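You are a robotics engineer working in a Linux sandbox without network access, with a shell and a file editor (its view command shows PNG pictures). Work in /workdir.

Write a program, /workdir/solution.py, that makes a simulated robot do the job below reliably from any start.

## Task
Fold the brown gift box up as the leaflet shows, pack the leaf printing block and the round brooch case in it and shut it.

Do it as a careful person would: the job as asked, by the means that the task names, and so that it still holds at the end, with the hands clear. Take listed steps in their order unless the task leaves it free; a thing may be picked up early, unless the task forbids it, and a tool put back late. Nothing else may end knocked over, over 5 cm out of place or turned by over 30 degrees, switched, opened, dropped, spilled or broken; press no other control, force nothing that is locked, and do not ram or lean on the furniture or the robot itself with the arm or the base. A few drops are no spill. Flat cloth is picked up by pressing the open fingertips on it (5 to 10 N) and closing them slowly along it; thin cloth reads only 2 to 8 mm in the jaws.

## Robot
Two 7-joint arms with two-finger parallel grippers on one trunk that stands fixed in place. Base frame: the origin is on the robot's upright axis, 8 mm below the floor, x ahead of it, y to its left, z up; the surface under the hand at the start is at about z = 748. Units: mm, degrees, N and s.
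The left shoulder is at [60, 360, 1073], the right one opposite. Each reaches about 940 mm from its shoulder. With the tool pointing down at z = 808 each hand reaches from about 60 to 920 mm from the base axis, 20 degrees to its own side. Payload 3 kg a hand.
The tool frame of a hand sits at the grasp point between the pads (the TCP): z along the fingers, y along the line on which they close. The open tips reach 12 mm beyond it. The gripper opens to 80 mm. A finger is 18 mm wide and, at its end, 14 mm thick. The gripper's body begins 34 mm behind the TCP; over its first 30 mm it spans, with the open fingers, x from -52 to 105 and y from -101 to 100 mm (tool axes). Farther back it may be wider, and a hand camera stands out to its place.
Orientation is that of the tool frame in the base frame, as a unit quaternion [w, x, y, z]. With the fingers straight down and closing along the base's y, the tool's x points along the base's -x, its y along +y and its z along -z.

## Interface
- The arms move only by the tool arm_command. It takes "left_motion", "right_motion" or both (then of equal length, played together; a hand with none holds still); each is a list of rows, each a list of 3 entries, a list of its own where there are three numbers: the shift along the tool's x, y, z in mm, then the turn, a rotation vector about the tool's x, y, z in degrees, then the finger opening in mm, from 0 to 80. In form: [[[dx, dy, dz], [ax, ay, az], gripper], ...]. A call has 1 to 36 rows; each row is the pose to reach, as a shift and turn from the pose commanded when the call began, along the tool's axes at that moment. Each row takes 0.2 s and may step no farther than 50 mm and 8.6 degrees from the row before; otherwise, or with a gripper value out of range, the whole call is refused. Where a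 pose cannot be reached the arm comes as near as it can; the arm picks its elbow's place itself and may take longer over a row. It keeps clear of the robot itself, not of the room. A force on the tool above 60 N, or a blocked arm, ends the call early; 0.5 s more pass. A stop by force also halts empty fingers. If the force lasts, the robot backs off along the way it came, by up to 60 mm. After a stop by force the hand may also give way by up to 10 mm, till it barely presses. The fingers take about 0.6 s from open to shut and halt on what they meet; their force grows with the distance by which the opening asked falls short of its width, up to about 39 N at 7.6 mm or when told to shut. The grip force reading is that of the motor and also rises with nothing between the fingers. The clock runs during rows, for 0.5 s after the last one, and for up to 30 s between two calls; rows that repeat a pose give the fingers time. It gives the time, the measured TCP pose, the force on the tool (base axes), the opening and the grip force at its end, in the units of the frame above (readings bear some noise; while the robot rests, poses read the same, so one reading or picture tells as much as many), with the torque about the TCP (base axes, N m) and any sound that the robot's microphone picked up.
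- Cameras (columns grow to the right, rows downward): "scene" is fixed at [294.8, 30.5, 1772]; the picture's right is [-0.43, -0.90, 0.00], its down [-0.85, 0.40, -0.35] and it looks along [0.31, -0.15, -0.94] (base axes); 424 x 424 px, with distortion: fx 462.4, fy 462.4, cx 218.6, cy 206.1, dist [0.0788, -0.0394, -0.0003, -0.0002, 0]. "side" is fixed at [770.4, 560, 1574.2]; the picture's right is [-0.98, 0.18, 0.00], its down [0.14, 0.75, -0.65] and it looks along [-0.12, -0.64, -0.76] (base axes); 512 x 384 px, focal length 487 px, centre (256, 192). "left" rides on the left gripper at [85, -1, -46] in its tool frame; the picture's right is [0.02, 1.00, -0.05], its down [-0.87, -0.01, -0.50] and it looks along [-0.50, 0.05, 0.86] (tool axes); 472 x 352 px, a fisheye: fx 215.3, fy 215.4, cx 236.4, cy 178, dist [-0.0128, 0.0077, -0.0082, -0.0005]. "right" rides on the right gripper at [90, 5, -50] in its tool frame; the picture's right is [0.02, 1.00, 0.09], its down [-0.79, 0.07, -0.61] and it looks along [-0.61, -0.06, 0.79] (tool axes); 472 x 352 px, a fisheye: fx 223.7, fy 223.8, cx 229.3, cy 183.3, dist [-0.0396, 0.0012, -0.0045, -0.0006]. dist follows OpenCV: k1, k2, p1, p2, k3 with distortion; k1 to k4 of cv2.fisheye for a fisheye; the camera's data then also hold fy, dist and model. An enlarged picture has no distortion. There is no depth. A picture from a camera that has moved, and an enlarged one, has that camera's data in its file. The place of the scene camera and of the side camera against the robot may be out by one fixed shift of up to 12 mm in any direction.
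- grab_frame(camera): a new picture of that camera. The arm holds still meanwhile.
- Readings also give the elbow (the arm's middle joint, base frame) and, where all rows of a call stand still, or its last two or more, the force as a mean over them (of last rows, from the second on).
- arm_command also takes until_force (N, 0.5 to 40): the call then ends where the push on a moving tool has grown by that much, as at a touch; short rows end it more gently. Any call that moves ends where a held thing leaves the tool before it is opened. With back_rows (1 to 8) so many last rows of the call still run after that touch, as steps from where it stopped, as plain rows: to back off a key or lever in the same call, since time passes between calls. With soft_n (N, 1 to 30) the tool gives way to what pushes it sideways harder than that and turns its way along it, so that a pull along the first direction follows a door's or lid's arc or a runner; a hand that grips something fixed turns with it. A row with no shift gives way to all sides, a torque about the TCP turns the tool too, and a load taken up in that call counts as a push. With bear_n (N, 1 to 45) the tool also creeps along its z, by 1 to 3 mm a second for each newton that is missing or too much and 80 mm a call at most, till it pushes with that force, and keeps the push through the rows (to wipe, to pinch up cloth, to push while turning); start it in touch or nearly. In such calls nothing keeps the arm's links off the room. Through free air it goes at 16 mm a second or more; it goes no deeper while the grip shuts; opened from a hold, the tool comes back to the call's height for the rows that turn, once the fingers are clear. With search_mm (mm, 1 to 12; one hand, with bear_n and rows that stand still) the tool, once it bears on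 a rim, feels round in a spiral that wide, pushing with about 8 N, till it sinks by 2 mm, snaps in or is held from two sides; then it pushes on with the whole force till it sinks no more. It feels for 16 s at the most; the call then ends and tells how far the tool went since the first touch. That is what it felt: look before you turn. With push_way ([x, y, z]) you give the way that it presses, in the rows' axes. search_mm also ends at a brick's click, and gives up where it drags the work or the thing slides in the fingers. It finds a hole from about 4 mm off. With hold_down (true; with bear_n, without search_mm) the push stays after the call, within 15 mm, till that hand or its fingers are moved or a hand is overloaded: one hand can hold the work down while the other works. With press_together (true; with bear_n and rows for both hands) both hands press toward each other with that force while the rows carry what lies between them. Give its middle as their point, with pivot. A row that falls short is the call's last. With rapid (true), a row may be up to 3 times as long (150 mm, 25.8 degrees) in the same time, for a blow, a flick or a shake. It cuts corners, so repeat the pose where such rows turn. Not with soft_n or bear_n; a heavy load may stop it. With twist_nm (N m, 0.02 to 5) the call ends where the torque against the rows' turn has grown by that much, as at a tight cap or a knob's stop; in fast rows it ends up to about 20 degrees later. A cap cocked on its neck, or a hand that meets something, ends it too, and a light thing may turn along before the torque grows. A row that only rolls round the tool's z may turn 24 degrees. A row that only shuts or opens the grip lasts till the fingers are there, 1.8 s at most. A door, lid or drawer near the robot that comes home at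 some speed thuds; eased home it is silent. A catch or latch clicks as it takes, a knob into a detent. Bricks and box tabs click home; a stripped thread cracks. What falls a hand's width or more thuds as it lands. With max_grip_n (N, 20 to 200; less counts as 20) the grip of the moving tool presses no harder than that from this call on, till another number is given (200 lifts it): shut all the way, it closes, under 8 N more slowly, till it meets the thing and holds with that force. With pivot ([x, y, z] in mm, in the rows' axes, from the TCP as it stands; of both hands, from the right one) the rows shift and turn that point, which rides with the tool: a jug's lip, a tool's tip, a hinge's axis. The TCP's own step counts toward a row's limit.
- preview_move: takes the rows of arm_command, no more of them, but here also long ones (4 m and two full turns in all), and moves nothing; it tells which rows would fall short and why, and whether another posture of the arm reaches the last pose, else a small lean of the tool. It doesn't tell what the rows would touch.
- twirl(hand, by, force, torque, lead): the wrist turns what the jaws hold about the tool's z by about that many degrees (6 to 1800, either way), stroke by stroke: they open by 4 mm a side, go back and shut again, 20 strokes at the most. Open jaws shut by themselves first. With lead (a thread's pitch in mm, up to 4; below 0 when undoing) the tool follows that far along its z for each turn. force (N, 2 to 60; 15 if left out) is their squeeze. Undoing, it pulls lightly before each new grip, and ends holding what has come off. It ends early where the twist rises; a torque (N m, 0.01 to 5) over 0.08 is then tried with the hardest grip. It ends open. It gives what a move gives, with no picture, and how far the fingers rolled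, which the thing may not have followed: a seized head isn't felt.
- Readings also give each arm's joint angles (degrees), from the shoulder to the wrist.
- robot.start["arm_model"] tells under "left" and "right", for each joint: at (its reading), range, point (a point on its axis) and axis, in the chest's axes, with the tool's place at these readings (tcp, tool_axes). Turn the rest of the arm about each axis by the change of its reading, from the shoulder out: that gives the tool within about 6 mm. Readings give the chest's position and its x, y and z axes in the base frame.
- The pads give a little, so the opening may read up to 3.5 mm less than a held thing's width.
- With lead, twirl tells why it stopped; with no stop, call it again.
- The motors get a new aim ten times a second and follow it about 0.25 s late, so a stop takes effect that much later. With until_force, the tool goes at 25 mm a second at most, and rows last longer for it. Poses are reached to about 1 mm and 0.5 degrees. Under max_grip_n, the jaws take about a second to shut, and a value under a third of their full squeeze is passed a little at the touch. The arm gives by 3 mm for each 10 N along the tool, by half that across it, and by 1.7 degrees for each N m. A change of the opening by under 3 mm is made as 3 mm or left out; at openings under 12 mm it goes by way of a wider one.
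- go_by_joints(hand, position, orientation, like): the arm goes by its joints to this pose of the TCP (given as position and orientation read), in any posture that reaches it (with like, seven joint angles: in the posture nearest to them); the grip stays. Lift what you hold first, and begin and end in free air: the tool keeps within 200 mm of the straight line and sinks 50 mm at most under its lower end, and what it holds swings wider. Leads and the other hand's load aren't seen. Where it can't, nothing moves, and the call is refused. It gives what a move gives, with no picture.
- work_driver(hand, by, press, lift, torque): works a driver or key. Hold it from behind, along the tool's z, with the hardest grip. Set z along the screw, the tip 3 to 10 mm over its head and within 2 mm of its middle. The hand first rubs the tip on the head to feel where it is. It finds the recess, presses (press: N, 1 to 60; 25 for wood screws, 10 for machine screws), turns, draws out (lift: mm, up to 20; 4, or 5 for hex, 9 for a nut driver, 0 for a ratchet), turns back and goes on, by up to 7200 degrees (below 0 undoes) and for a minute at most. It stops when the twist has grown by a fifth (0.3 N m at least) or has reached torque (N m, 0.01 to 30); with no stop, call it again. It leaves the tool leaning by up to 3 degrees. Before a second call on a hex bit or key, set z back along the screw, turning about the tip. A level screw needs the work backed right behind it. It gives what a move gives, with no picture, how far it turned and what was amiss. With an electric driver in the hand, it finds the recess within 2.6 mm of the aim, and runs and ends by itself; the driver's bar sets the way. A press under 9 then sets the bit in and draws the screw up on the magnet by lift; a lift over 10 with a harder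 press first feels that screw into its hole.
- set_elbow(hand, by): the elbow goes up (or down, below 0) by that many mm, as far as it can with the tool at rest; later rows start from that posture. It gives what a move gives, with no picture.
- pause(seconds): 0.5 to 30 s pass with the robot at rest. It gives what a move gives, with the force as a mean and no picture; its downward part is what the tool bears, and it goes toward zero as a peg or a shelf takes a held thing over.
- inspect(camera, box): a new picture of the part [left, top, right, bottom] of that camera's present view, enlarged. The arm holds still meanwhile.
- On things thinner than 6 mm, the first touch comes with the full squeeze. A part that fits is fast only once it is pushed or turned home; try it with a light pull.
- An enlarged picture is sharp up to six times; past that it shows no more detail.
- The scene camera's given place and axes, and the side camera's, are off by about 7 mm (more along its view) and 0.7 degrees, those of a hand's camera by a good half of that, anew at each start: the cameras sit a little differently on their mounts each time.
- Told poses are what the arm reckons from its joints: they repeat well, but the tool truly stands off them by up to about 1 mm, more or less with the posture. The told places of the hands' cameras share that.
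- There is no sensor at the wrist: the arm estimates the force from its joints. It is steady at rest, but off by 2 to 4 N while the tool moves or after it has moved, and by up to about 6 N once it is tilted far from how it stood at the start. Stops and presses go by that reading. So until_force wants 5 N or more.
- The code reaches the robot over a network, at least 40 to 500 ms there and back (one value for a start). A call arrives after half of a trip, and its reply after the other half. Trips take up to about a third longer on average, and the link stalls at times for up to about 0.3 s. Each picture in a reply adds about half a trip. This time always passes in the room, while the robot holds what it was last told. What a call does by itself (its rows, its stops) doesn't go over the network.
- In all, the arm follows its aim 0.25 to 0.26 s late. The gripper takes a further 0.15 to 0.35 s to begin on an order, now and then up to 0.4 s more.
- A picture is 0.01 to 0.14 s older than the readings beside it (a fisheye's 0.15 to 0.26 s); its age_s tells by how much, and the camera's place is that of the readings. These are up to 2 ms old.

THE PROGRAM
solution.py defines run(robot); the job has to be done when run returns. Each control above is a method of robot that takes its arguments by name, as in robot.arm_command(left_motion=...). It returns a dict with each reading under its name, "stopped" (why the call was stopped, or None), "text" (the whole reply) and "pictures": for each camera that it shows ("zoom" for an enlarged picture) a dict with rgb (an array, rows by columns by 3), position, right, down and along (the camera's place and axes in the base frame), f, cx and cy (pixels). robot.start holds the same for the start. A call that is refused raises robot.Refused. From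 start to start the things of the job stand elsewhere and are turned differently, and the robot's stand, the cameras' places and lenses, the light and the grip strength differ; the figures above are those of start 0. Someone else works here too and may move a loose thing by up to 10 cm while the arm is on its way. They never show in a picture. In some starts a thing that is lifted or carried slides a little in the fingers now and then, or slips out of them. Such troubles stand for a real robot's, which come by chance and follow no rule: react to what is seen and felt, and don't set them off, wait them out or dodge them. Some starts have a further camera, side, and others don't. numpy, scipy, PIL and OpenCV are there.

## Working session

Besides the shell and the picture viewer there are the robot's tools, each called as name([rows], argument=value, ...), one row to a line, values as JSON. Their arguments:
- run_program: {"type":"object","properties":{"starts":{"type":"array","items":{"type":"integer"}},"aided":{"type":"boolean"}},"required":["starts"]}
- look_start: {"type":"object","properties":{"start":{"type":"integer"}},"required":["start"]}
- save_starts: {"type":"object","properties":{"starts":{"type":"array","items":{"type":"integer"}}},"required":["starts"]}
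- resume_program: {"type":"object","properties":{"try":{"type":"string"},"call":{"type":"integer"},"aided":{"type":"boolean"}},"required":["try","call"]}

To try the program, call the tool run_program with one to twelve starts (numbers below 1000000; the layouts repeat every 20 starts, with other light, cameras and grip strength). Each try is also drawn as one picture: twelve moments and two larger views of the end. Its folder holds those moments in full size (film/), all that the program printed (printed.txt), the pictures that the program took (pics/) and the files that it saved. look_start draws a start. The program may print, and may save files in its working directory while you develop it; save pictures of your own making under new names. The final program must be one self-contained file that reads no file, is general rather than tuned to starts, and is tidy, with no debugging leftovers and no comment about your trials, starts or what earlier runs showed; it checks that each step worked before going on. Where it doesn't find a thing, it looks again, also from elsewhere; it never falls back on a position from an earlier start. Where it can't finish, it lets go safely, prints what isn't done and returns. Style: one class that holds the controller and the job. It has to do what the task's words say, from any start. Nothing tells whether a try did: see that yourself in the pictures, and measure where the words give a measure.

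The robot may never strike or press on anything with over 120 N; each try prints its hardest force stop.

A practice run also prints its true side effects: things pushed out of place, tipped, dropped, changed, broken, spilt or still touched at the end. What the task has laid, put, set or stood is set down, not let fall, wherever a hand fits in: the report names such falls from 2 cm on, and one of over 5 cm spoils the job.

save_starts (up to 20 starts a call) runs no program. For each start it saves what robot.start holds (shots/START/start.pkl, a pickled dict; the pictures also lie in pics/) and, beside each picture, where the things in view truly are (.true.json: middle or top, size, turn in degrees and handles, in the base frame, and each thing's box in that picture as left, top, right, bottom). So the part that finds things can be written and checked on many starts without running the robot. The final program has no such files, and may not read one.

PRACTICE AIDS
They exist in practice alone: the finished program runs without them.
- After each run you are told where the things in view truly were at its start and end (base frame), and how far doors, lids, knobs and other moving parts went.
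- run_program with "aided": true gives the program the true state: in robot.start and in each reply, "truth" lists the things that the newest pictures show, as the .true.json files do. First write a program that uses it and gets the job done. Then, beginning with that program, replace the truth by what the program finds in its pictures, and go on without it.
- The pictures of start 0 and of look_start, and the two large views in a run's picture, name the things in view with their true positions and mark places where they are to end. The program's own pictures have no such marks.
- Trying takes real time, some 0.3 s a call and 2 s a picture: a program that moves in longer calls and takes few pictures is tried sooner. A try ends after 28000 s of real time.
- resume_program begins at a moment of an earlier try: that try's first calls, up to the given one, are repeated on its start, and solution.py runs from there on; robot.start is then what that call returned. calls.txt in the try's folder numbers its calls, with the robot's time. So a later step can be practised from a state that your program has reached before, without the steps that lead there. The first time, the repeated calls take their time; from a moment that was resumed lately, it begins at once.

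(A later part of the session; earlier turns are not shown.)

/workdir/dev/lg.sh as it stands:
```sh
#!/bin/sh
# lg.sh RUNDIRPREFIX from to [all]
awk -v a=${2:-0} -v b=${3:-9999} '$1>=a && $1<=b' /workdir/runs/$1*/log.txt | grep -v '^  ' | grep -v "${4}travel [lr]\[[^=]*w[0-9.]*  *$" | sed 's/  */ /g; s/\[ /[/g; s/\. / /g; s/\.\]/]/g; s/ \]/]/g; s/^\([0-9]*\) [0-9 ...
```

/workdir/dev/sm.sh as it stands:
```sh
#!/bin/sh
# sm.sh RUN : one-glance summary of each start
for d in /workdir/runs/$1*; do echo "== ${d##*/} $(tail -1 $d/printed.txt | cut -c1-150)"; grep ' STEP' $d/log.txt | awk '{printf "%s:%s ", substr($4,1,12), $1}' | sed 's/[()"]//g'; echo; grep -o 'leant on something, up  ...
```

run_program(starts=[26,33,35,24,31,27], aided=true)

```text
start 26: the program ran to its end; ended at 1115 s after 450 calls; force stops 0; side effects: none; picture: runs/054_start26/film.png
truly, at the start (base frame, mm): brown gift box middle [711.0, -271.0, 732.0], turned 140.0 degrees; leaf printing block middle [716.0, 124.0, 750.0], turned 177.0 degrees; brown gift box inside top [710.0, -272.0, 733.0], turned 140.0 degrees; round brooch case middle [665.0, 235.0, 751.0], turned -112.0 degrees; goods board middle [694.0, 171.0, 736.0], turned -145.0 degrees; brown gift box right back ear middle [565.0, -287.0, 732.0], turned to 0.0 degrees (shut 90.0, open 0.0); brown gift box right lid wing middle [506.0, -373.0, 732.0], turned to 0.0 degrees (shut 90.0, open 0.0); brown gift box back wall middle [642.0, -352.0, 732.0], turned to -0.0 degrees (shut 90.0, open 0.0); brown gift box lid middle [577.0, -429.0, 732.0], turned to 0.0 degrees (shut 90.0, open 0.0); brown gift box left lid wing middle [645.0, -490.0, 732.0], turned to 0.0 degrees (shut 90.0, open 0.0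); brown gift box right side middle [633.0, -206.0, 732.0], turned to -0.0 degrees (shut 90.0, open 0.0); brown gift box lid flap middle [515.0, -503.0, 732.0], turned to 0.0 degrees (shut 90.0, open 0.0); brown gift box left back ear middle [720.0, -417.0, 732.0], turned to 0.0 degrees (shut 90.0, open 0.0); brown gift box left side middle [788.0, -336.0, 732.0], turned to -0.0 degrees (shut 90.0, open 0.0); brown gift box right front ear middle [703.0, -124.0, 732.0], turned to -0.0 degrees (shut 90.0, open 0.0); brown gift box front wall middle [779.0, -190.0, 732.0], turned to -0.0 degrees (shut 90.0, open 0.0)
truly, at the end (base frame, mm): brown gift box middle [581.0, -84.0, 732.0], turned -168.0 degrees; leaf printing block middle [582.0, -67.0, 741.0], turned -168.0 degrees; brown gift box inside top [581.0, -86.0, 733.0], turned -168.0 degrees; round brooch case middle [576.0, -130.0, 742.0], turned -122.0 degrees; goods board middle [694.0, 171.0, 736.0], turned -145.0 degrees; brown gift box wall top middle [564.0, -8.0, 781.0], turned to 88.4 degrees (shut 90.0, open 0.0); brown gift box left front ear middle [610.0, 2.0, 756.0], turned to 89.6 degrees (shut 90.0, open 0.0); brown gift box front wall middle [563.0, -4.0, 756.0], turned to 89.4 degrees (shut 90.0, open 0.0); brown gift box inner wall middle [565.0, -11.0, 757.0], turned to 90.8 degrees (shut 90.0, open 0.0); brown gift box lid flap middle [566.0, -16.0, 758.0], turned to 86.1 degrees (shut 90.0, open 0.0); brown gift box back wall middle [599.0, -165.0, 756.0], turned to 87.5 degrees (shut 90.0, open 0.0); brown gift box left back ear middle [646.0, -150.0, 756.0], turned to 89.5 degrees (shut 90.0, open 0.0); brown gift box right front ear middle [518.0, -18.0, 756.0], turned to 89.6 degrees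 (shut 90.0, open 0.0); brown gift box right back ear middle [550.0, -172.0, 756.0], turned to 89.5 degrees (shut 90.0, open 0.0); brown gift box lid middle [582.0, -91.0, 779.0], turned to 93.6 degrees (shut 90.0, open 0.0); brown gift box left side middle [656.0, -68.0, 756.0], turned to 89.4 degrees (shut 90.0, open 0.0)
truly, parts that move: brown gift box right back ear turns from 90 (shut) to 0 (open) degrees: 0 at the start, -26.3 to 150.6 on the way, 89.5 at the end; brown gift box right lid wing turns from 90 (shut) to 0 (open) degrees: 0 at the start, 0 to 154.3 on the way, 92 at the end; brown gift box back wall turns from 90 (shut) to 0 (open) degrees: -0 at the start, -0.3 to 90.5 on the way, 87.5 at the end; brown gift box lid turns from 90 (shut) to 0 (open) degrees: 0 at the start, -0.1 to 93.6 on the way, 93.6 at the end; brown gift box left lid wing turns from 90 (shut) to 0 (open) degrees: 0 at the start, 0 to 151.3 on the way, 90.3 at the end; brown gift box right side turns from 90 (shut) to 0 (open) degrees: -0 at the start, -0 to 147.1 on the way, 89.4 at the end; brown gift box lid flap turns from 90 (shut) to 0 (open) degrees: 0 at the start, -2.7 to 112.6 on the way, 86.1 at the end; brown gift box left back ear turns from 90 (shut) to 0 (open) degrees: 0 at the start, -24.8 to 149.7 on the way, 89.5 at the end
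DONE

start 33: the program ran to its end; ended at 1146 s after 438 calls; force stops 0; side effects: none; picture: runs/054_start33/film.png
truly, at the start (base frame, mm): brown gift box middle [371.0, -324.0, 733.0], turned -179.0 degrees; leaf printing block middle [357.0, 49.0, 752.0], turned 138.0 degrees; brown gift box inside top [371.0, -326.0, 734.0], turned -179.0 degrees; round brooch case middle [401.0, 109.0, 752.0], turned 23.0 degrees; goods board middle [370.0, 67.0, 737.0], turned 163.0 degrees; brown gift box left back ear middle [474.0, -428.0, 733.0], turned to 0.0 degrees (shut 90.0, open 0.0); brown gift box back wall middle [374.0, -430.0, 733.0], turned to -0.0 degrees (shut 90.0, open 0.0); brown gift box left lid wing middle [467.0, -533.0, 733.0], turned to 0.0 degrees (shut 90.0, open 0.0); brown gift box lid middle [376.0, -531.0, 733.0], turned to 0.0 degrees (shut 90.0, open 0.0); brown gift box left side middle [472.0, -322.0, 733.0], turned to -0.0 degrees (shut 90.0, open 0.0); brown gift box right back ear middle [273.0, -432.0, 733.0], turned to 0.0 degrees (shut 90.0, open 0.0); brown gift box right lid wing middle [285.0, -536.0, 733.0], turned to 0.0 degrees (shut 90.0, open 0.0); brown gift box lid flap middle [378.0, -628.0, 733.0], turned to 0.0 degrees (shut 90.0, open 0.0); brown gift box inner wall middle [368.0, -162.0, 733.0], turned to 0.0 degrees (shut 90.0, open 0.0); brown gift box right side middle [270.0, -326.0, 733.0], turned to -0.0 degrees (shut 90.0, open 0.0); brown gift box left front ear middle [470.0, -215.0, 733.0], turned to -0.0 degrees (shut 90.0, open 0.0)
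truly, at the end (base frame, mm): brown gift box middle [350.0, -255.0, 733.0], turned -171.0 degrees; leaf printing block middle [366.0, -235.0, 744.0], turned -171.0 degrees; brown gift box inside top [350.0, -257.0, 734.0], turned -171.0 degrees; round brooch case middle [344.0, -301.0, 743.0], turned 39.0 degrees; brown gift box wall top middle [338.0, -178.0, 782.0], turned to 89.5 degrees (shut 90.0, open 0.0); brown gift box left front ear middle [385.0, -170.0, 758.0], turned to 89.6 degrees (shut 90.0, open 0.0); goods board middle [370.0, 67.0, 737.0], turned 163.0 degrees; brown gift box front wall middle [337.0, -174.0, 758.0], turned to 89.4 degrees (shut 90.0, open 0.0); brown gift box inner wall middle [338.0, -181.0, 758.0], turned to 89.7 degrees (shut 90.0, open 0.0); brown gift box lid flap middle [339.0, -186.0, 758.0], turned to 85.9 degrees (shut 90.0, open 0.0); brown gift box right front ear middle [291.0, -185.0, 758.0], turned to 89.6 degrees (shut 90.0, open 0.0); brown gift box left side middle [426.0, -243.0, 758.0], turned to 89.6 degrees (shut 90.0, open 0.0); brown gift box left lid wing middle [421.0, -248.0, 761.0], turned to 90.6 degrees (shut 90.0, open 0.0); brown gift box lid middle [351.0, -262.0, 780.0], turned to 93.8 degrees (shut 90.0, open 0.0); brown gift box right lid wing middle [280.0, -271.0, 761.0], turned to 91.8 degrees (shut 90.0, open 0.0); brown gift box right side middle [274.0, -267.0, 758.0], turned to 89.6 degrees (shut 90.0, open 0.0)
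truly, parts that move: brown gift box left back ear turns from 90 (shut) to 0 (open) degrees: 0 at the start, -25.3 to 151.1 on the way, 89.4 at the end; brown gift box back wall turns from 90 (shut) to 0 (open) degrees: -0 at the start, -0.1 to 90.5 on the way, 87.5 at the end; brown gift box left lid wing turns from 90 (shut) to 0 (open) degrees: 0 at the start, 0 to 151.9 on the way, 90.6 at the end; brown gift box lid turns from 90 (shut) to 0 (open) degrees: 0 at the start, -0.8 to 93.8 on the way, 93.8 at the end; brown gift box left side turns from 90 (shut) to 0 (open) degrees: -0 at the start, -0 to 146.8 on the way, 89.6 at the end; brown gift box right back ear turns from 90 (shut) to 0 (open) degrees: 0 at the start, -26.1 to 148.6 on the way, 89.4 at the end; brown gift box right lid wing turns from 90 (shut) to 0 (open) degrees: 0 at the start, 0 to 154.1 on the way, 91.8 at the end; brown gift box lid flap turns from 90 (shut) to 0 (open) degrees: 0 at the start, -2.2 to 112 on the way, 85.9 at the end
DONE

start 35: the program ran to its end; ended at 1241 s after 471 calls; force stops 0; side effects: none; picture: runs/054_start35/film.png
truly, at the start (base frame, mm): brown gift box middle [494.0, 13.0, 746.0], turned -134.0 degrees; leaf printing block middle [563.0, 298.0, 766.0], turned 80.0 degrees; brown gift box inside top [495.0, 12.0, 748.0], turned -134.0 degrees; round brooch case middle [595.0, 192.0, 765.0], turned -64.0 degrees; brown gift box back wall middle [570.0, -62.0, 746.0], turned to -0.0 degrees (shut 90.0, open 0.0); brown gift box right back ear middle [499.0, -133.0, 746.0], turned to 0.0 degrees (shut 90.0, open 0.0); brown gift box lid middle [642.0, -132.0, 746.0], turned to 0.0 degrees (shut 90.0, open 0.0); brown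 gift box right lid wing middle [580.0, -199.0, 746.0], turned to 0.0 degrees (shut 90.0, open 0.0); brown gift box right side middle [423.0, -59.0, 746.0], turned to -0.0 degrees (shut 90.0, open 0.0); brown gift box left back ear middle [640.0, 11.0, 746.0], turned to 0.0 degrees (shut 90.0, open 0.0); brown gift box left lid wing middle [708.0, -70.0, 746.0], turned to 0.0 degrees (shut 90.0, open 0.0); brown gift box left side middle [565.0, 85.0, 746.0], turned to -0.0 degrees (shut 90.0, open 0.0); goods board middle [572.0, 255.0, 751.0], turned 30.0 degrees; brown gift box lid flap middle [711.0, -200.0, 746.0], turned to 0.0 degrees (shut 90.0, open 0.0); brown gift box front wall middle [418.0, 87.0, 746.0], turned to -0.0 degrees (shut 90.0, open 0.0); brown gift box right front ear middle [346.0, 16.0, 746.0], turned to -0.0 degrees (shut 90.0, open 0.0)
truly, at the end (base frame, mm): brown gift box middle [512.0, -32.0, 746.0], turned -177.0 degrees; leaf printing block middle [516.0, -17.0, 757.0], turned -175.0 degrees; brown gift box inside top [512.0, -34.0, 748.0], turned -177.0 degrees; round brooch case middle [502.0, -80.0, 756.0], turned -76.0 degrees; goods board middle [572.0, 255.0, 751.0], turned 30.0 degrees; brown gift box wall top middle [507.0, 46.0, 795.0], turned to 92.6 degrees (shut 90.0, open 0.0); brown gift box left front ear middle [555.0, 49.0, 771.0], turned to 89.6 degrees (shut 90.0, open 0.0); brown gift box front wall middle [507.0, 49.0, 771.0], turned to 89.4 degrees (shut 90.0, open 0.0); brown gift box left back ear middle [566.0, -108.0, 771.0], turned to 89.4 degrees (shut 90.0, open 0.0); brown gift box inner wall middle [508.0, 42.0, 771.0], turned to 86.5 degrees (shut 90.0, open 0.0); brown gift box back wall middle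 [517.0, -115.0, 771.0], turned to 87.5 degrees (shut 90.0, open 0.0); brown gift box lid flap middle [508.0, 38.0, 771.0], turned to 85.7 degrees (shut 90.0, open 0.0); brown gift box right front ear middle [460.0, 43.0, 771.0], turned to 89.6 degrees (shut 90.0, open 0.0); brown gift box right back ear middle [468.0, -114.0, 771.0], turned to 89.4 degrees (shut 90.0, open 0.0); brown gift box lid middle [513.0, -39.0, 793.0], turned to 94.0 degrees (shut 90.0, open 0.0); brown gift box left side middle [589.0, -28.0, 771.0], turned to 89.6 degrees (shut 90.0, open 0.0)
truly, parts that move: brown gift box back wall turns from 90 (shut) to 0 (open) degrees: -0 at the start, -0.3 to 90.5 on the way, 87.5 at the end; brown gift box right back ear turns from 90 (shut) to 0 (open) degrees: 0 at the start, -18.4 to 150.2 on the way, 89.4 at the end; brown gift box lid turns from 90 (shut) to 0 (open) degrees: 0 at the start, 0 to 94 on the way, 94 at the end; brown gift box right lid wing turns from 90 (shut) to 0 (open) degrees: 0 at the start, 0 to 153.1 on the way, 91.5 at the end; brown gift box right side turns from 90 (shut) to 0 (open) degrees: -0 at the start, -0 to 145 on the way, 89.6 at the end; brown gift box left back ear turns from 90 (shut) to 0 (open) degrees: 0 at the start, -18.7 to 150.8 on the way, 89.4 at the end; brown gift box left lid wing turns from 90 (shut) to 0 (open) degrees: 0 at the start, 0 to 151.7 on the way, 90.7 at the end; brown gift box left side turns from 90 (shut) to 0 (open) degrees: -0 at the start, -0 to 145 on the way, 89.6 at the end
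DONE

start 24: the program ran to its end; ended at 1195 s after 469 calls; force stops 0; side effects: none; picture: runs/054_start24/film.png
truly, at the start (base frame, mm): brown gift box middle [436.0, -230.0, 736.0], turned -172.0 degrees; leaf printing block middle [464.0, 168.0, 755.0], turned -127.0 degrees; brown gift box inside top [436.0, -232.0, 737.0], turned -172.0 degrees; round brooch case middle [418.0, 233.0, 755.0], turned 129.0 degrees; gift box leaflet middle [773.0, -202.0, 867.0], turned -98.0 degrees; brown gift box left side middle [536.0, -216.0, 736.0], turned to -0.0 degrees (shut 90.0, open 0.0); brown gift box left back ear middle [551.0, -320.0, 736.0], turned to 0.0 degrees (shut 90.0, open 0.0); goods board middle [431.0, 209.0, 741.0], turned -151.0 degrees; brown gift box left front ear middle [520.0, -109.0, 736.0], turned to -0.0 degrees (shut 90.0, open 0.0); brown gift box back wall middle [451.0, -336.0, 736.0], turned to -0.0 degrees (shut 90.0, open 0.0); brown gift box left lid wing middle [556.0, -425.0, 736.0], turned to 0.0 degrees (shut 90.0, open 0.0); brown gift box front wall middle [420.0, -125.0, 736.0], turned to -0.0 degrees (shut 90.0, open 0.0); brown gift box wall top middle [416.0, -98.0, 736.0], turned to -0.0 degrees (shut 90.0, open 0.0); brown gift box lid middle [466.0, -435.0, 736.0], turned to 0.0 degrees (shut 90.0, open 0.0); brown gift box right side middle [336.0, -245.0, 736.0], turned to -0.0 degrees (shut 90.0, open 0.0); brown gift box inner wall middle [412.0, -70.0, 736.0], turned to 0.0 degrees (shut 90.0, open 0.0)
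truly, at the end (base frame, mm): brown gift box middle [473.0, -72.0, 736.0], turned 179.0 degrees; leaf printing block middle [478.0, -55.0, 746.0], turned -2.0 degrees; brown gift box inside top [473.0, -74.0, 737.0], turned 179.0 degrees; round brooch case middle [460.0, -116.0, 746.0], turned 119.0 degrees; goods board middle [431.0, 209.0, 741.0], turned -151.0 degrees; gift box leaflet middle [773.0, -202.0, 867.0], turned -98.0 degrees; brown gift box wall top middle [475.0, 6.0, 785.0], turned to 91.1 degrees (shut 90.0, open 0.0); brown gift box left front ear middle [522.0, 5.0, 761.0], turned to 89.6 degrees (shut 90.0, open 0.0); brown gift box front wall middle [475.0, 9.0, 761.0], turned to 89.4 degrees (shut 90.0, open 0.0); brown gift box inner wall middle [475.0, 2.0, 761.0], turned to 88.1 degrees (shut 90.0, open 0.0); brown gift box lid flap middle [475.0, -2.0, 761.0], turned to 85.7 degrees (shut 90.0, open 0.0); brown gift box left back ear middle [521.0, -152.0, 761.0], turned to 89.4 degrees (shut 90.0, open 0.0); brown gift box right front ear middle [427.0, 7.0, 761.0], turned to 89.6 degrees (shut 90.0, open 0.0); brown gift box back wall middle [472.0, -155.0, 761.0], turned to 87.5 degrees (shut 90.0, open 0.0); brown gift box right back ear middle [423.0, -150.0, 761.0], turned to 89.4 degrees (shut 90.0, open 0.0); brown gift box left side middle [550.0, -74.0, 761.0], turned to 89.6 degrees (shut 90.0, open 0.0)
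truly, parts that move: brown gift box left side turns from 90 (shut) to 0 (open) degrees: -0 at the start, -0 to 145.9 on the way, 89.6 at the end; brown gift box left back ear turns from 90 (shut) to 0 (open) degrees: 0 at the start, -22.7 to 151.5 on the way, 89.4 at the end; brown gift box left front ear turns from 90 (shut) to 0 (open) degrees: -0 at the start, -22.3 to 146.9 on the way, 89.6 at the end; brown gift box back wall turns from 90 (shut) to 0 (open) degrees: -0 at the start, -1.3 to 90.5 on the way, 87.5 at the end; brown gift box left lid wing turns from 90 (shut) to 0 (open) degrees: 0 at the start, 0 to 152.1 on the way, 90.8 at the end; brown gift box front wall turns from 90 (shut) to 0 (open) degrees: -0 at the start, -2.1 to 90.7 on the way, 89.4 at the end; brown gift box wall top turns from 90 (shut) to 0 (open) degrees: -0 at the start, -0.2 to 98 on the way, 91.1 at the end; brown gift box lid turns from 90 (shut) to 0 (open) degrees: 0 at the start, -0.9 to 94 on the way, 94 at the end
DONE

start 31: the program ran to its end; ended at 1025 s after 425 calls; force stops 0; side effects: none; picture: runs/054_start31/film.png
truly, at the start (base frame, mm): brown gift box middle [377.0, -214.0, 747.0], turned -176.0 degrees; leaf printing block middle [413.0, 115.0, 766.0], turned 89.0 degrees; brown gift box inside top [377.0, -216.0, 748.0], turned -176.0 degrees; round brooch case middle [336.0, 96.0, 765.0], turned 123.0 degrees; brown gift box left back ear middle [485.0, -313.0, 747.0], turned to 0.0 degrees (shut 90.0, open 0.0); brown gift box left lid wing middle [482.0, -418.0, 747.0], turned to 0.0 degrees (shut 90.0, open 0.0); brown gift box back wall middle [384.0, -320.0, 747.0], turned to -0.0 degrees (shut 90.0, open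 0.0); brown gift box lid middle [391.0, -421.0, 747.0], turned to 0.0 degrees (shut 90.0, open 0.0); brown gift box left side middle [478.0, -207.0, 747.0], turned to -0.0 degrees (shut 90.0, open 0.0); brown gift box lid flap middle [398.0, -517.0, 747.0], turned to 0.0 degrees (shut 90.0, open 0.0); brown gift box right lid wing middle [301.0, -430.0, 747.0], turned to 0.0 degrees (shut 90.0, open 0.0); gift box leaflet middle [820.0, -159.0, 878.0], turned -110.0 degrees; brown gift box right back ear middle [283.0, -326.0, 747.0], turned to 0.0 degrees (shut 90.0, open 0.0); goods board middle [388.0, 121.0, 751.0], turned -88.0 degrees; brown gift box right side middle [276.0, -221.0, 747.0], turned to -0.0 degrees (shut 90.0, open 0.0); brown gift box left front ear middle [470.0, -100.0, 747.0], turned to -0.0 degrees (shut 90.0, open 0.0)
truly, at the end (base frame, mm): brown gift box middle [508.0, -176.0, 747.0], turned 179.0 degrees; leaf printing block middle [513.0, -158.0, 757.0], turned 178.0 degrees; brown gift box inside top [508.0, -178.0, 748.0], turned 179.0 degrees; round brooch case middle [492.0, -218.0, 756.0], turned 113.0 degrees; goods board middle [388.0, 121.0, 751.0], turned -88.0 degrees; brown gift box wall top middle [510.0, -98.0, 796.0], turned to 91.1 degrees (shut 90.0, open 0.0); brown gift box front wall middle [510.0, -94.0, 771.0], turned to 89.4 degrees (shut 90.0, open 0.0); brown gift box left front ear middle [557.0, -99.0, 771.0], turned to 89.6 degrees (shut 90.0, open 0.0); brown gift box inner wall middle [510.0, -101.0, 771.0], turned to 88.1 degrees (shut 90.0, open 0.0); brown gift box lid flap middle [509.0, -106.0, 772.0], turned to 85.7 degrees (shut 90.0, open 0.0); brown gift box left back ear middle [555.0, -256.0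, 771.0], turned to 89.4 degrees (shut 90.0, open 0.0); brown gift box right front ear middle [462.0, -97.0, 771.0], turned to 89.6 degrees (shut 90.0, open 0.0); brown gift box back wall middle [506.0, -259.0, 771.0], turned to 87.5 degrees (shut 90.0, open 0.0); brown gift box right back ear middle [456.0, -253.0, 771.0], turned to 89.4 degrees (shut 90.0, open 0.0); brown gift box lid middle [507.0, -183.0, 794.0], turned to 94.0 degrees (shut 90.0, open 0.0); brown gift box left side middle [584.0, -178.0, 771.0], turned to 89.6 degrees (shut 90.0, open 0.0)
truly, parts that move: brown gift box left back ear turns from 90 (shut) to 0 (open) degrees: 0 at the start, -24.6 to 149.1 on the way, 89.4 at the end; brown gift box left lid wing turns from 90 (shut) to 0 (open) degrees: 0 at the start, 0 to 151 on the way, 90.2 at the end; brown gift box back wall turns from 90 (shut) to 0 (open) degrees: -0 at the start, -0.2 to 90.5 on the way, 87.5 at the end; brown gift box lid turns from 90 (shut) to 0 (open) degrees: 0 at the start, -1 to 94 on the way, 94 at the end; brown gift box left side turns from 90 (shut) to 0 (open) degrees: -0 at the start, -0 to 146.6 on the way, 89.6 at the end; brown gift box lid flap turns from 90 (shut) to 0 (open) degrees: 0 at the start, -1.9 to 112.1 on the way, 85.7 at the end; brown gift box right lid wing turns from 90 (shut) to 0 (open) degrees: 0 at the start, 0 to 153.1 on the way, 91.5 at the end; brown gift box right back ear turns from 90 (shut) to 0 (open) degrees: 0 at the start, -22.4 to 149.5 on the way, 89.4 at the end
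DONE

start 27: the program ran to its end; ended at 1101 s after 423 calls; force stops 0; side effects: none; picture: runs/054_start27/film.png
truly, at the start (base frame, mm): brown gift box middle [420.0, -101.0, 745.0], turned -144.0 degrees; leaf printing block middle [483.0, 124.0, 765.0], turned -161.0 degrees; brown gift box inside top [421.0, -103.0, 747.0], turned -144.0 degrees; round brooch case middle [558.0, 225.0, 764.0], turned 123.0 degrees; goods board middle [528.0, 159.0, 750.0], turned 139.0 degrees; brown gift box left back ear middle [564.0, -128.0, 745.0], turned to 0.0 degrees (shut 90.0, open 0.0); brown gift box left lid wing middle [617.0, -219.0, 745.0], turned to 0.0 degrees (shut 90.0, open 0.0); brown gift box back wall middle [482.0, -188.0, 745.0], turned to -0.0 degrees (shut 90.0, open 0.0); brown gift box lid middle [541.0, -270.0, 745.0], turned to 0.0 degrees (shut 90.0, open 0.0); brown gift box left side middle [502.0, -42.0, 745.0], turned to -0.0 degrees (shut 90.0, open 0.0); brown gift box left front ear middle [440.0, 45.0, 745.0], turned to -0.0 degrees (shut 90.0, open 0.0); brown gift box right back ear middle [400.0, -246.0, 745.0], turned to 0.0 degrees (shut 90.0, open 0.0); brown gift box right lid wing middle [469.0, -325.0, 745.0], turned to 0.0 degrees (shut 90.0, open 0.0); gift box leaflet middle [850.0, -107.0, 876.0], turned -78.0 degrees; brown gift box lid flap middle [597.0, -348.0, 745.0], turned to 0.0 degrees (shut 90.0, open 0.0); brown gift box inner wall middle [326.0, 30.0, 745.0], turned to 0.0 degrees (shut 90.0, open 0.0)
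truly, at the end (base frame, mm): brown gift box middle [531.0, -132.0, 745.0], turned -176.0 degrees; leaf printing block middle [536.0, -114.0, 756.0], turned -176.0 degrees; brown gift box inside top [531.0, -134.0, 747.0], turned -176.0 degrees; round brooch case middle [523.0, -176.0, 755.0], turned 113.0 degrees; goods board middle [528.0, 159.0, 750.0], turned 139.0 degrees; brown gift box wall top middle [526.0, -54.0, 794.0], turned to 88.0 degrees (shut 90.0, open 0.0); brown gift box left front ear middle [573.0, -51.0, 770.0], turned to 89.6 degrees (shut 90.0, open 0.0); brown gift box front wall middle [525.0, -51.0, 770.0], turned to 89.4 degrees (shut 90.0, open 0.0); brown gift box inner wall middle [526.0, -58.0, 770.0], turned to 91.1 degrees (shut 90.0, open 0.0); brown gift box back wall middle [537.0, -215.0, 770.0], turned to 88.4 degrees (shut 90.0, open 0.0); brown gift box lid flap middle [526.0, -62.0, 771.0], turned to 87.1 degrees (shut 90.0, open 0.0); brown gift box left back ear middle [586.0, -207.0, 770.0], turned to 89.5 degrees (shut 90.0, open 0.0); brown gift box right front ear middle [478.0, -58.0, 770.0], turned to 89.6 degrees (shut 90.0, open 0.0); brown gift box right back ear middle [488.0, -214.0, 770.0], turned to 89.5 degrees (shut 90.0, open 0.0); brown gift box lid middle [532.0, -139.0, 793.0], turned to 92.8 degrees (shut 90.0, open 0.0); brown gift box left lid wing middle [603.0, -131.0, 774.0], turned to 90.7 degrees (shut 90.0, open 0.0)
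truly, parts that move: brown gift box left back ear turns from 90 (shut) to 0 (open) degrees: 0 at the start, -25.1 to 150.8 on the way, 89.5 at the end; brown gift box left lid wing turns from 90 (shut) to 0 (open) degrees: 0 at the start, 0 to 151.9 on the way, 90.7 at the end; brown gift box back wall turns from 90 (shut) to 0 (open) degrees: -0 at the start, -0.6 to 90.5 on the way, 88.4 at the end; brown gift box lid turns from 90 (shut) to 0 (open) degrees: 0 at the start, -0.9 to 92.8 on the way, 92.8 at the end; brown gift box left side turns from 90 (shut) to 0 (open) degrees: -0 at the start, -0 to 146.7 on the way, 89.4 at the end; brown gift box left front ear turns from 90 (shut) to 0 (open) degrees: -0 at the start, -24.7 to 150.4 on the way, 89.6 at the end; brown gift box right back ear turns from 90 (shut) to 0 (open) degrees: 0 at the start, -27 to 150 on the way, 89.5 at the end; brown gift box right lid wing turns from 90 (shut) to 0 (open) degrees: 0 at the start, 0 to 153.9 on the way, 91.9 at the end
DONE
```

```bash
cd /workdir && cp -r dev/src dev/src_054; dev/sm.sh 054; for s in 35 27; do C=140 dev/lg.sh 054_start$s 1 999 | grep -A18 'STEP shut'; done
```

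```text
== 054_start24 DONE
survey:0 feel_table:10 push_blank:13 calibrate_ca:32 fold_sides:52 fold_earsr:134 fold_earsl:150 fold_front:180 tuck_front:206 lock_front:211 carry_tray:221 raise_back:236 fold_wings:280 fold_flap:341 stand_lid:357 pack_goods:365 shut_lid:440 
 1 held thing; lifts 13
== 054_start26 DONE
survey:0 feel_table:10 push_blank:13 calibrate_ca:45 fold_sides:65 fold_earsr:120 fold_earsl:135 fold_front:165 tuck_front:191 lock_front:196 carry_tray:215 raise_back:230 fold_wings:275 fold_flap:313 stand_lid:329 pack_goods:338 shut_lid:421 
 1 held thing; lifts 6
== 054_start27 DONE
survey:0 feel_table:10 push_blank:13 calibrate_ca:38 fold_sides:59 fold_earsr:114 fold_earsl:129 fold_front:159 tuck_front:185 lock_front:190 carry_tray:200 raise_back:214 fold_wings:258 fold_flap:296 stand_lid:312 pack_goods:320 shut_lid:395 
 1 held thing; lifts 6
== 054_start31 DONE
survey:0 feel_table:10 push_blank:13 calibrate_ca:40 fold_sides:60 fold_earsr:114 fold_earsl:130 fold_front:159 tuck_front:185 lock_front:190 carry_tray:200 raise_back:215 fold_wings:261 fold_flap:299 stand_lid:314 pack_goods:322 shut_lid:397 
 1 held thing; lifts 6
== 054_start33 DONE
survey:0 feel_table:10 push_blank:13 calibrate_ca:34 fold_sides:54 fold_earsr:114 fold_earsl:131 fold_front:160 tuck_front:185 lock_front:189 carry_tray:199 raise_back:215 fold_wings:262 fold_flap:300 stand_lid:315 pack_goods:323 shut_lid:410 
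 4 GAP2x; 6 LIM4; lifts 6
== 054_start35 DONE
survey:0 feel_table:10 push_blank:13 calibrate_ca:46 fold_sides:66 fold_earsr:148 fold_earsl:164 fold_front:194 tuck_front:220 lock_front:225 carry_tray:235 raise_back:250 fold_wings:292 fold_flap:344 stand_lid:360 pack_goods:368 shut_lid:442 
 1 held thing; lifts 10
442 STEP shut_lid() 
443 travel l[0.8 109.8 130.1] F[0 0 1] w50.1 err[0.2 -15.8 -0.5 -0.1]
448 travel l[-0.3 82.2 57.7] F[1 0 1] w50.1 sw51 err[-0.6 -0.9 -0.5 0.1]
449 hold_wall l[0.2 81 51.4] F[0 2 25] w50.1 err[-0.6 0.3 -0.5 0.2]
451 roll_lid r[-0.5 -76.5 70.2] F[-1 -2 2] w79.5 bw=87 lid=34
452 roll_lid r[-0.6 -62.6 75.2] F[-1 -1 0] w79.5 Lbe=90 Rbe=90 bw=90 lid=36
453 roll_lid l[0.6 82.4 51.3] F[2 1 16] w50.1 
454 roll_lid r[-0.1 -51.9 66.7] F[0 -3 2] w79.8 WEAK15 lid=57
455 roll_lid l[-0.2 119.1 115.7] F[1 -1 -1] w50.1 sw63 err[-0.4 -2.3 -0.5 0.2]
456 roll_lid r[-0.3 -48.5 61.8] F[0 -1 4] w79.8 lid=64 err[0 -4.9 -0.5 -0.1]
457 roll_lid l[0.6 69.9 79.9] F[1 3 0] w50.1 sw59 lid=66 fl=107 err[-1 -0.1 -0.5 -0.2]
458 roll_lid l[0.2 81 61.2] F[2 1 0] w50.1 sw59 r[-0.5 -44 51.2] F[0 1 4] w79.5 bw=87 lid=86 fl=91 err[-0.7 -3.1 -0.5 0.1]
459 roll_lid l[0.1 106.3 64.5] F[1 0 0] w50.1 sw60 
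460 roll_lid r[-0.9 -42.3 46.9] F[2 2 1] w79.5 lid=94 fl=86
461 wait r[-0.9 -42.4 46.7] F[2 2 1] w79.5 
462 roll_lid r[-1.1 -53.1 106.6] F[0 3 2] w79.5 
464 wait r[59 -312.4 278.5] F[0 2 1] w79.5 
470 FIT [512 -33 3] 1.00 88 87 err[-0.3 -0.8 -0.5 0]
395 STEP shut_lid() 
401 hold_wall l[0.3 81.1 51.7] F[-3 -1 24] w50.1 Lfe=91 Rfe=91 fw=90
403 roll_lid r[0.2 -76.6 69.7] F[3 0 -1] w79.8 bw=86 lid=35
404 roll_lid r[0.6 -61.5 75] F[3 0 -2] w80.1 Rbe=90 bw=90
405 roll_lid l[0.3 82 51.8] F[-1 -2 17] w50.1 Lfe=90 Rfe=90 iw=91 lid=36
406 roll_lid r[0.6 -51.6 66.6] F[4 -2 -0] w80.1 WEAK16 Lbe=90 fw=90 lid=56
407 roll_lid l[0.1 118.6 115.8] F[-2 -3 2] w50.1 sw58 
408 roll_lid r[0.7 -48.7 60.9] F[2 0 0] w80.1 lid=65 err[0 -3.1 -0.7 -0.1]
409 roll_lid l[0.3 69.4 80] F[-2 0 5] w50.1 sw55 bw=85 lid=72 fl=101
410 roll_lid l[-0.2 80.5 60.9] F[-1 -2 4] w50.1 sw55 r[-0.1 -44.7 50.7] F[0 -1 2] w79.8 bw=88 lid=86 fl=92 err[-0.6 -1 -0.7 -0.5]
411 roll_lid l[-0.3 107.1 64.2] F[-3 -2 3] w50.1 sw55 
412 roll_lid r[0 -43.8 45.9] F[2 0 3] w80.1 lid=92 fl=88
413 wait r[0 -43.8 45.4] F[2 0 1] w80.1 
414 roll_lid r[0.4 -53.8 105.3] F[1 0 -1] w80.1 
416 wait r[32.1 -313.6 281.8] F[1 1 -0] w80.1 
422 FIT [530 -133 4] 1.00 89 115 err[-0.8 -0.5 -0.7 0.2]
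```

View /workdir/runs/054_start33/film.png

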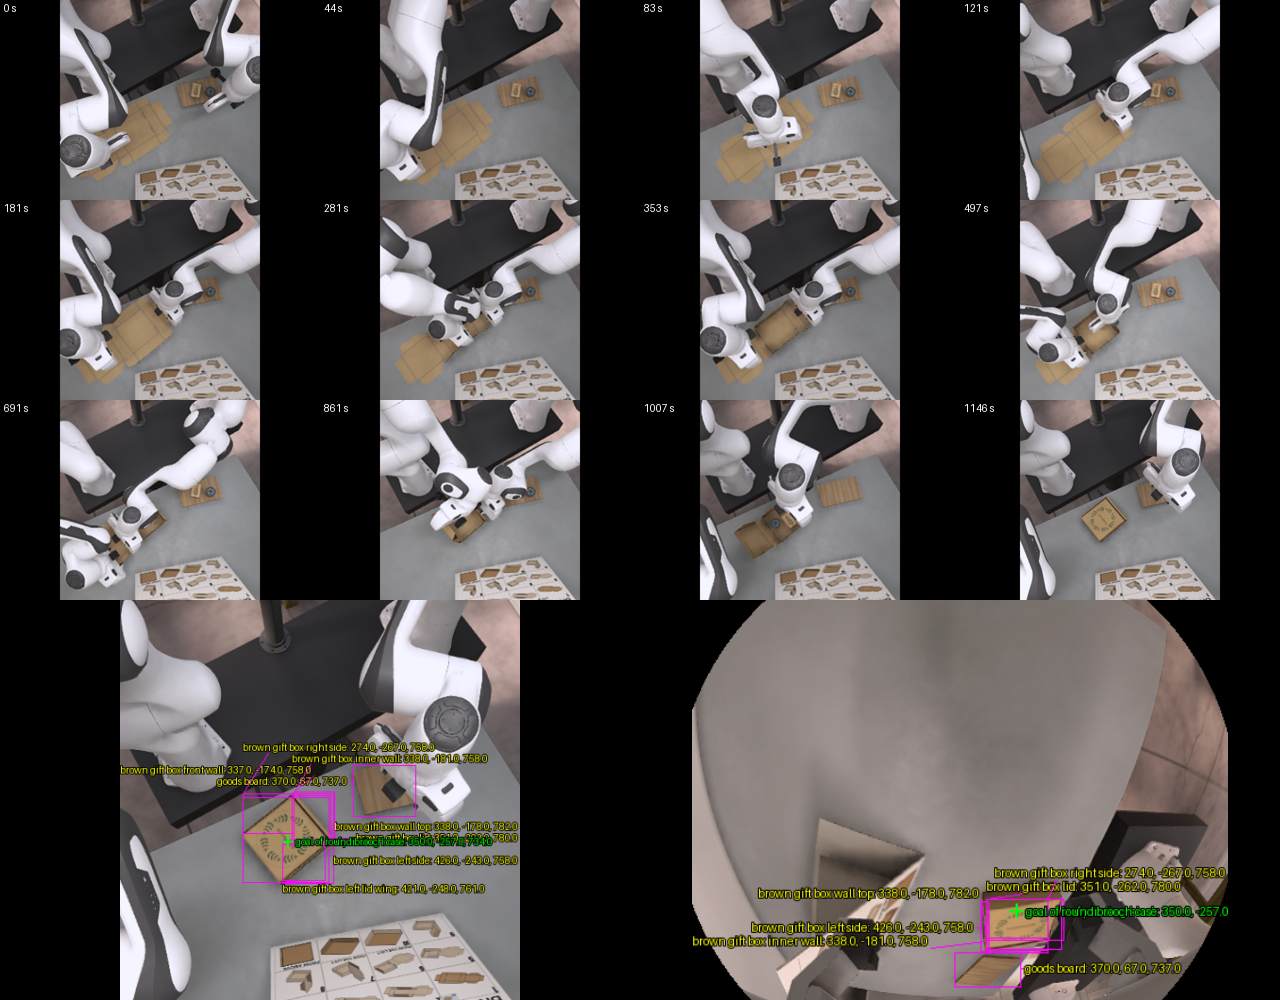

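```bash
cd /workdir; for s in 24 35; do echo == $s; C=110 dev/lg.sh 054_start$s 1 999 | grep -A1 'LAG' | grep -v '^--' | paste - - | cut -c1-130; done; for d in runs/054* runs/053*; do echo $d; grep GOOD $d/log.txt | sed 's/.*GOOD \([a-z]*\) .*((\([^)]*\)), \([-0-9]*\), \([-0-9]*\), \([0-9]*\)).*/\1 \2 z\4/' | sort -s -k1,1 | uniq | tr '\n' ';' | cut -c1-330; echo; done
```

```text
== 24
63 LAG 2.2 	64 lift_edge r[57.9 -1.5 42.6] F[-1 0 -1] w79.9 Ls=1 err[1.9 0.6 -0.3 0.2]
70 LAG 2.4 	71 lift_edge r[-57.5 -1.2 42.1] F[-1 -1 -0] w79.9 err[-5.2 -0.4 -0.3 -2.3]
77 LAG 2.2 	78 lift_edge r[61.5 -2.3 42.2] F[7 -2 2] w79.9 Ls=54 err[4.1 -0.8 -0.3 0.3]
84 LAG 2.5 	85 lift_edge r[-57.3 -0.7 40.7] F[-1 0 -1] w79.9 Rs=1 err[-5.9 -1.7 -0.3 -2.7]
91 LAG 2.5 	92 lift_edge r[-56.8 -1.9 39.4] F[0 -1 -0] w79.9 err[-3.9 -1.4 -0.3 -2.5]
98 LAG 2.4 	99 lift_edge r[-60.1 -1.6 41.8] F[-6 -1 4] w79.9 Rs=60 err[-2.4 -1.3 -0.4 -1.9]
191 LAG 3.3 	192 lift_edge l[1.3 174.2 43.5] F[-4 10 7] w0 wt=28 iw=30
249 LAG 2.5 	250 lift_edge r[0.1 -318.9 34.5] F[-1 -10 8] w0 fl=56
282 LAG 2.3 	283 lift_edge r[48.8 -211.4 35] F[0 -1 1] w79.8 Lw=8 err[1.7 1.2 -1.2 0]
289 LAG 2.5 	290 lift_edge r[-50.1 -211.7 34.8] F[0 -2 1] w79.8 err[2.9 -0.3 -1.2 -2]
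297 LAG 2.3 	298 lift_edge r[51.4 -213.2 35.3] F[6 -3 3] w79.9 Lw=58
304 LAG 2.5 	305 lift_edge r[-48.2 -211.8 34.1] F[-2 0 0] w79.8 bw=5 Rw=7 err[3.4 -0.8 -1.2 -2.3] tilt5
312 LAG 2.3 	313 lift_edge r[-49.6 -210.9 32.2] F[-6 0 3] w79.9 Rw=62
== 35
77 LAG 2.6 	78 lift_edge r[58.3 -1.9 42.4] F[1 0 -0] w80.1 Ls=7 err[1.1 -0.4 -0.7 0.3]
84 LAG 2.2 	85 lift_edge r[-58.1 -1.7 42.9] F[-2 -1 -0] w80.1 Rs=12 err[-3.1 -2.7 -0.7 -0.8]
91 LAG 2.5 	92 lift_edge r[59.6 -3 41.4] F[5 -3 0] w80.1 Ls=57 err[4.3 -1.1 -0.7 0.6]
98 LAG 2.4 	99 lift_edge r[-59.2 -1.9 40.5] F[-4 0 -2] w80.1 Rs=57 err[-4.7 -2.6 -0.7 -0.8]
205 LAG 2.3 	206 lift_edge l[1.3 173.4 43.4] F[-2 8 6] w0 wt=40 iw=16 err[-0.9 1.5 -0.7 0.1]
262 LAG 2.1 	263 lift_edge r[0.5 -318.6 33.6] F[0 -8 4] w0 fl=54 err[-0.3 -3.1 -0.6 0.1]
294 LAG 2.3 	295 lift_edge r[50.3 -210.6 34.9] F[0 -1 -0] w79.8 Lw=5
301 LAG 2.2 	302 lift_edge r[-49.4 -211.6 34.8] F[0 1 1] w79.8 Rw=4
308 LAG 2.2 	309 lift_edge r[52 -212.3 35.3] F[7 -4 1] w80.1 Lw=53 err[0.9 0.1 -0.6 1.1]
315 LAG 2.2 	316 lift_edge r[-52.1 -211.2 34.3] F[-12 -2 7] w80.1 Rw=50 err[-1.4 -4 -0.6 -1.4]
runs/054_start24
block -15+243j z13;block 3+19j z3;block 2+19j z3;case -62+307j z13;case -13-42j z3;

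runs/054_start26
block 178+176j z13;block 7+17j z3;block 6+17j z3;case 153+295j z13;case 153+295j z12;case -13-42j z3;

runs/054_start27
block -31+260j z13;block 7+18j z4;block 6+18j z4;case 51+356j z13;case 53+356j z13;case -11-43j z4;

runs/054_start31
block -102+290j z12;block 5+19j z3;case -179+269j z12;case -14-42j z3;

runs/054_start33
block 52+303j z12;block 53+303j z12;block 18+18j z3;case 105+356j z12;case -13-42j z3;case -13-43j z3;

runs/054_start35
block 72+330j z13;block 5+17j z4;block 5+18j z4;case 98+222j z13;case 97+222j z13;case -12-43j z4;

runs/053_start38
block 147+232j z11;block 146+232j z11;block 21+18j z2;case 205+200j z11;case -13-45j z2;case -12-45j z2;
```

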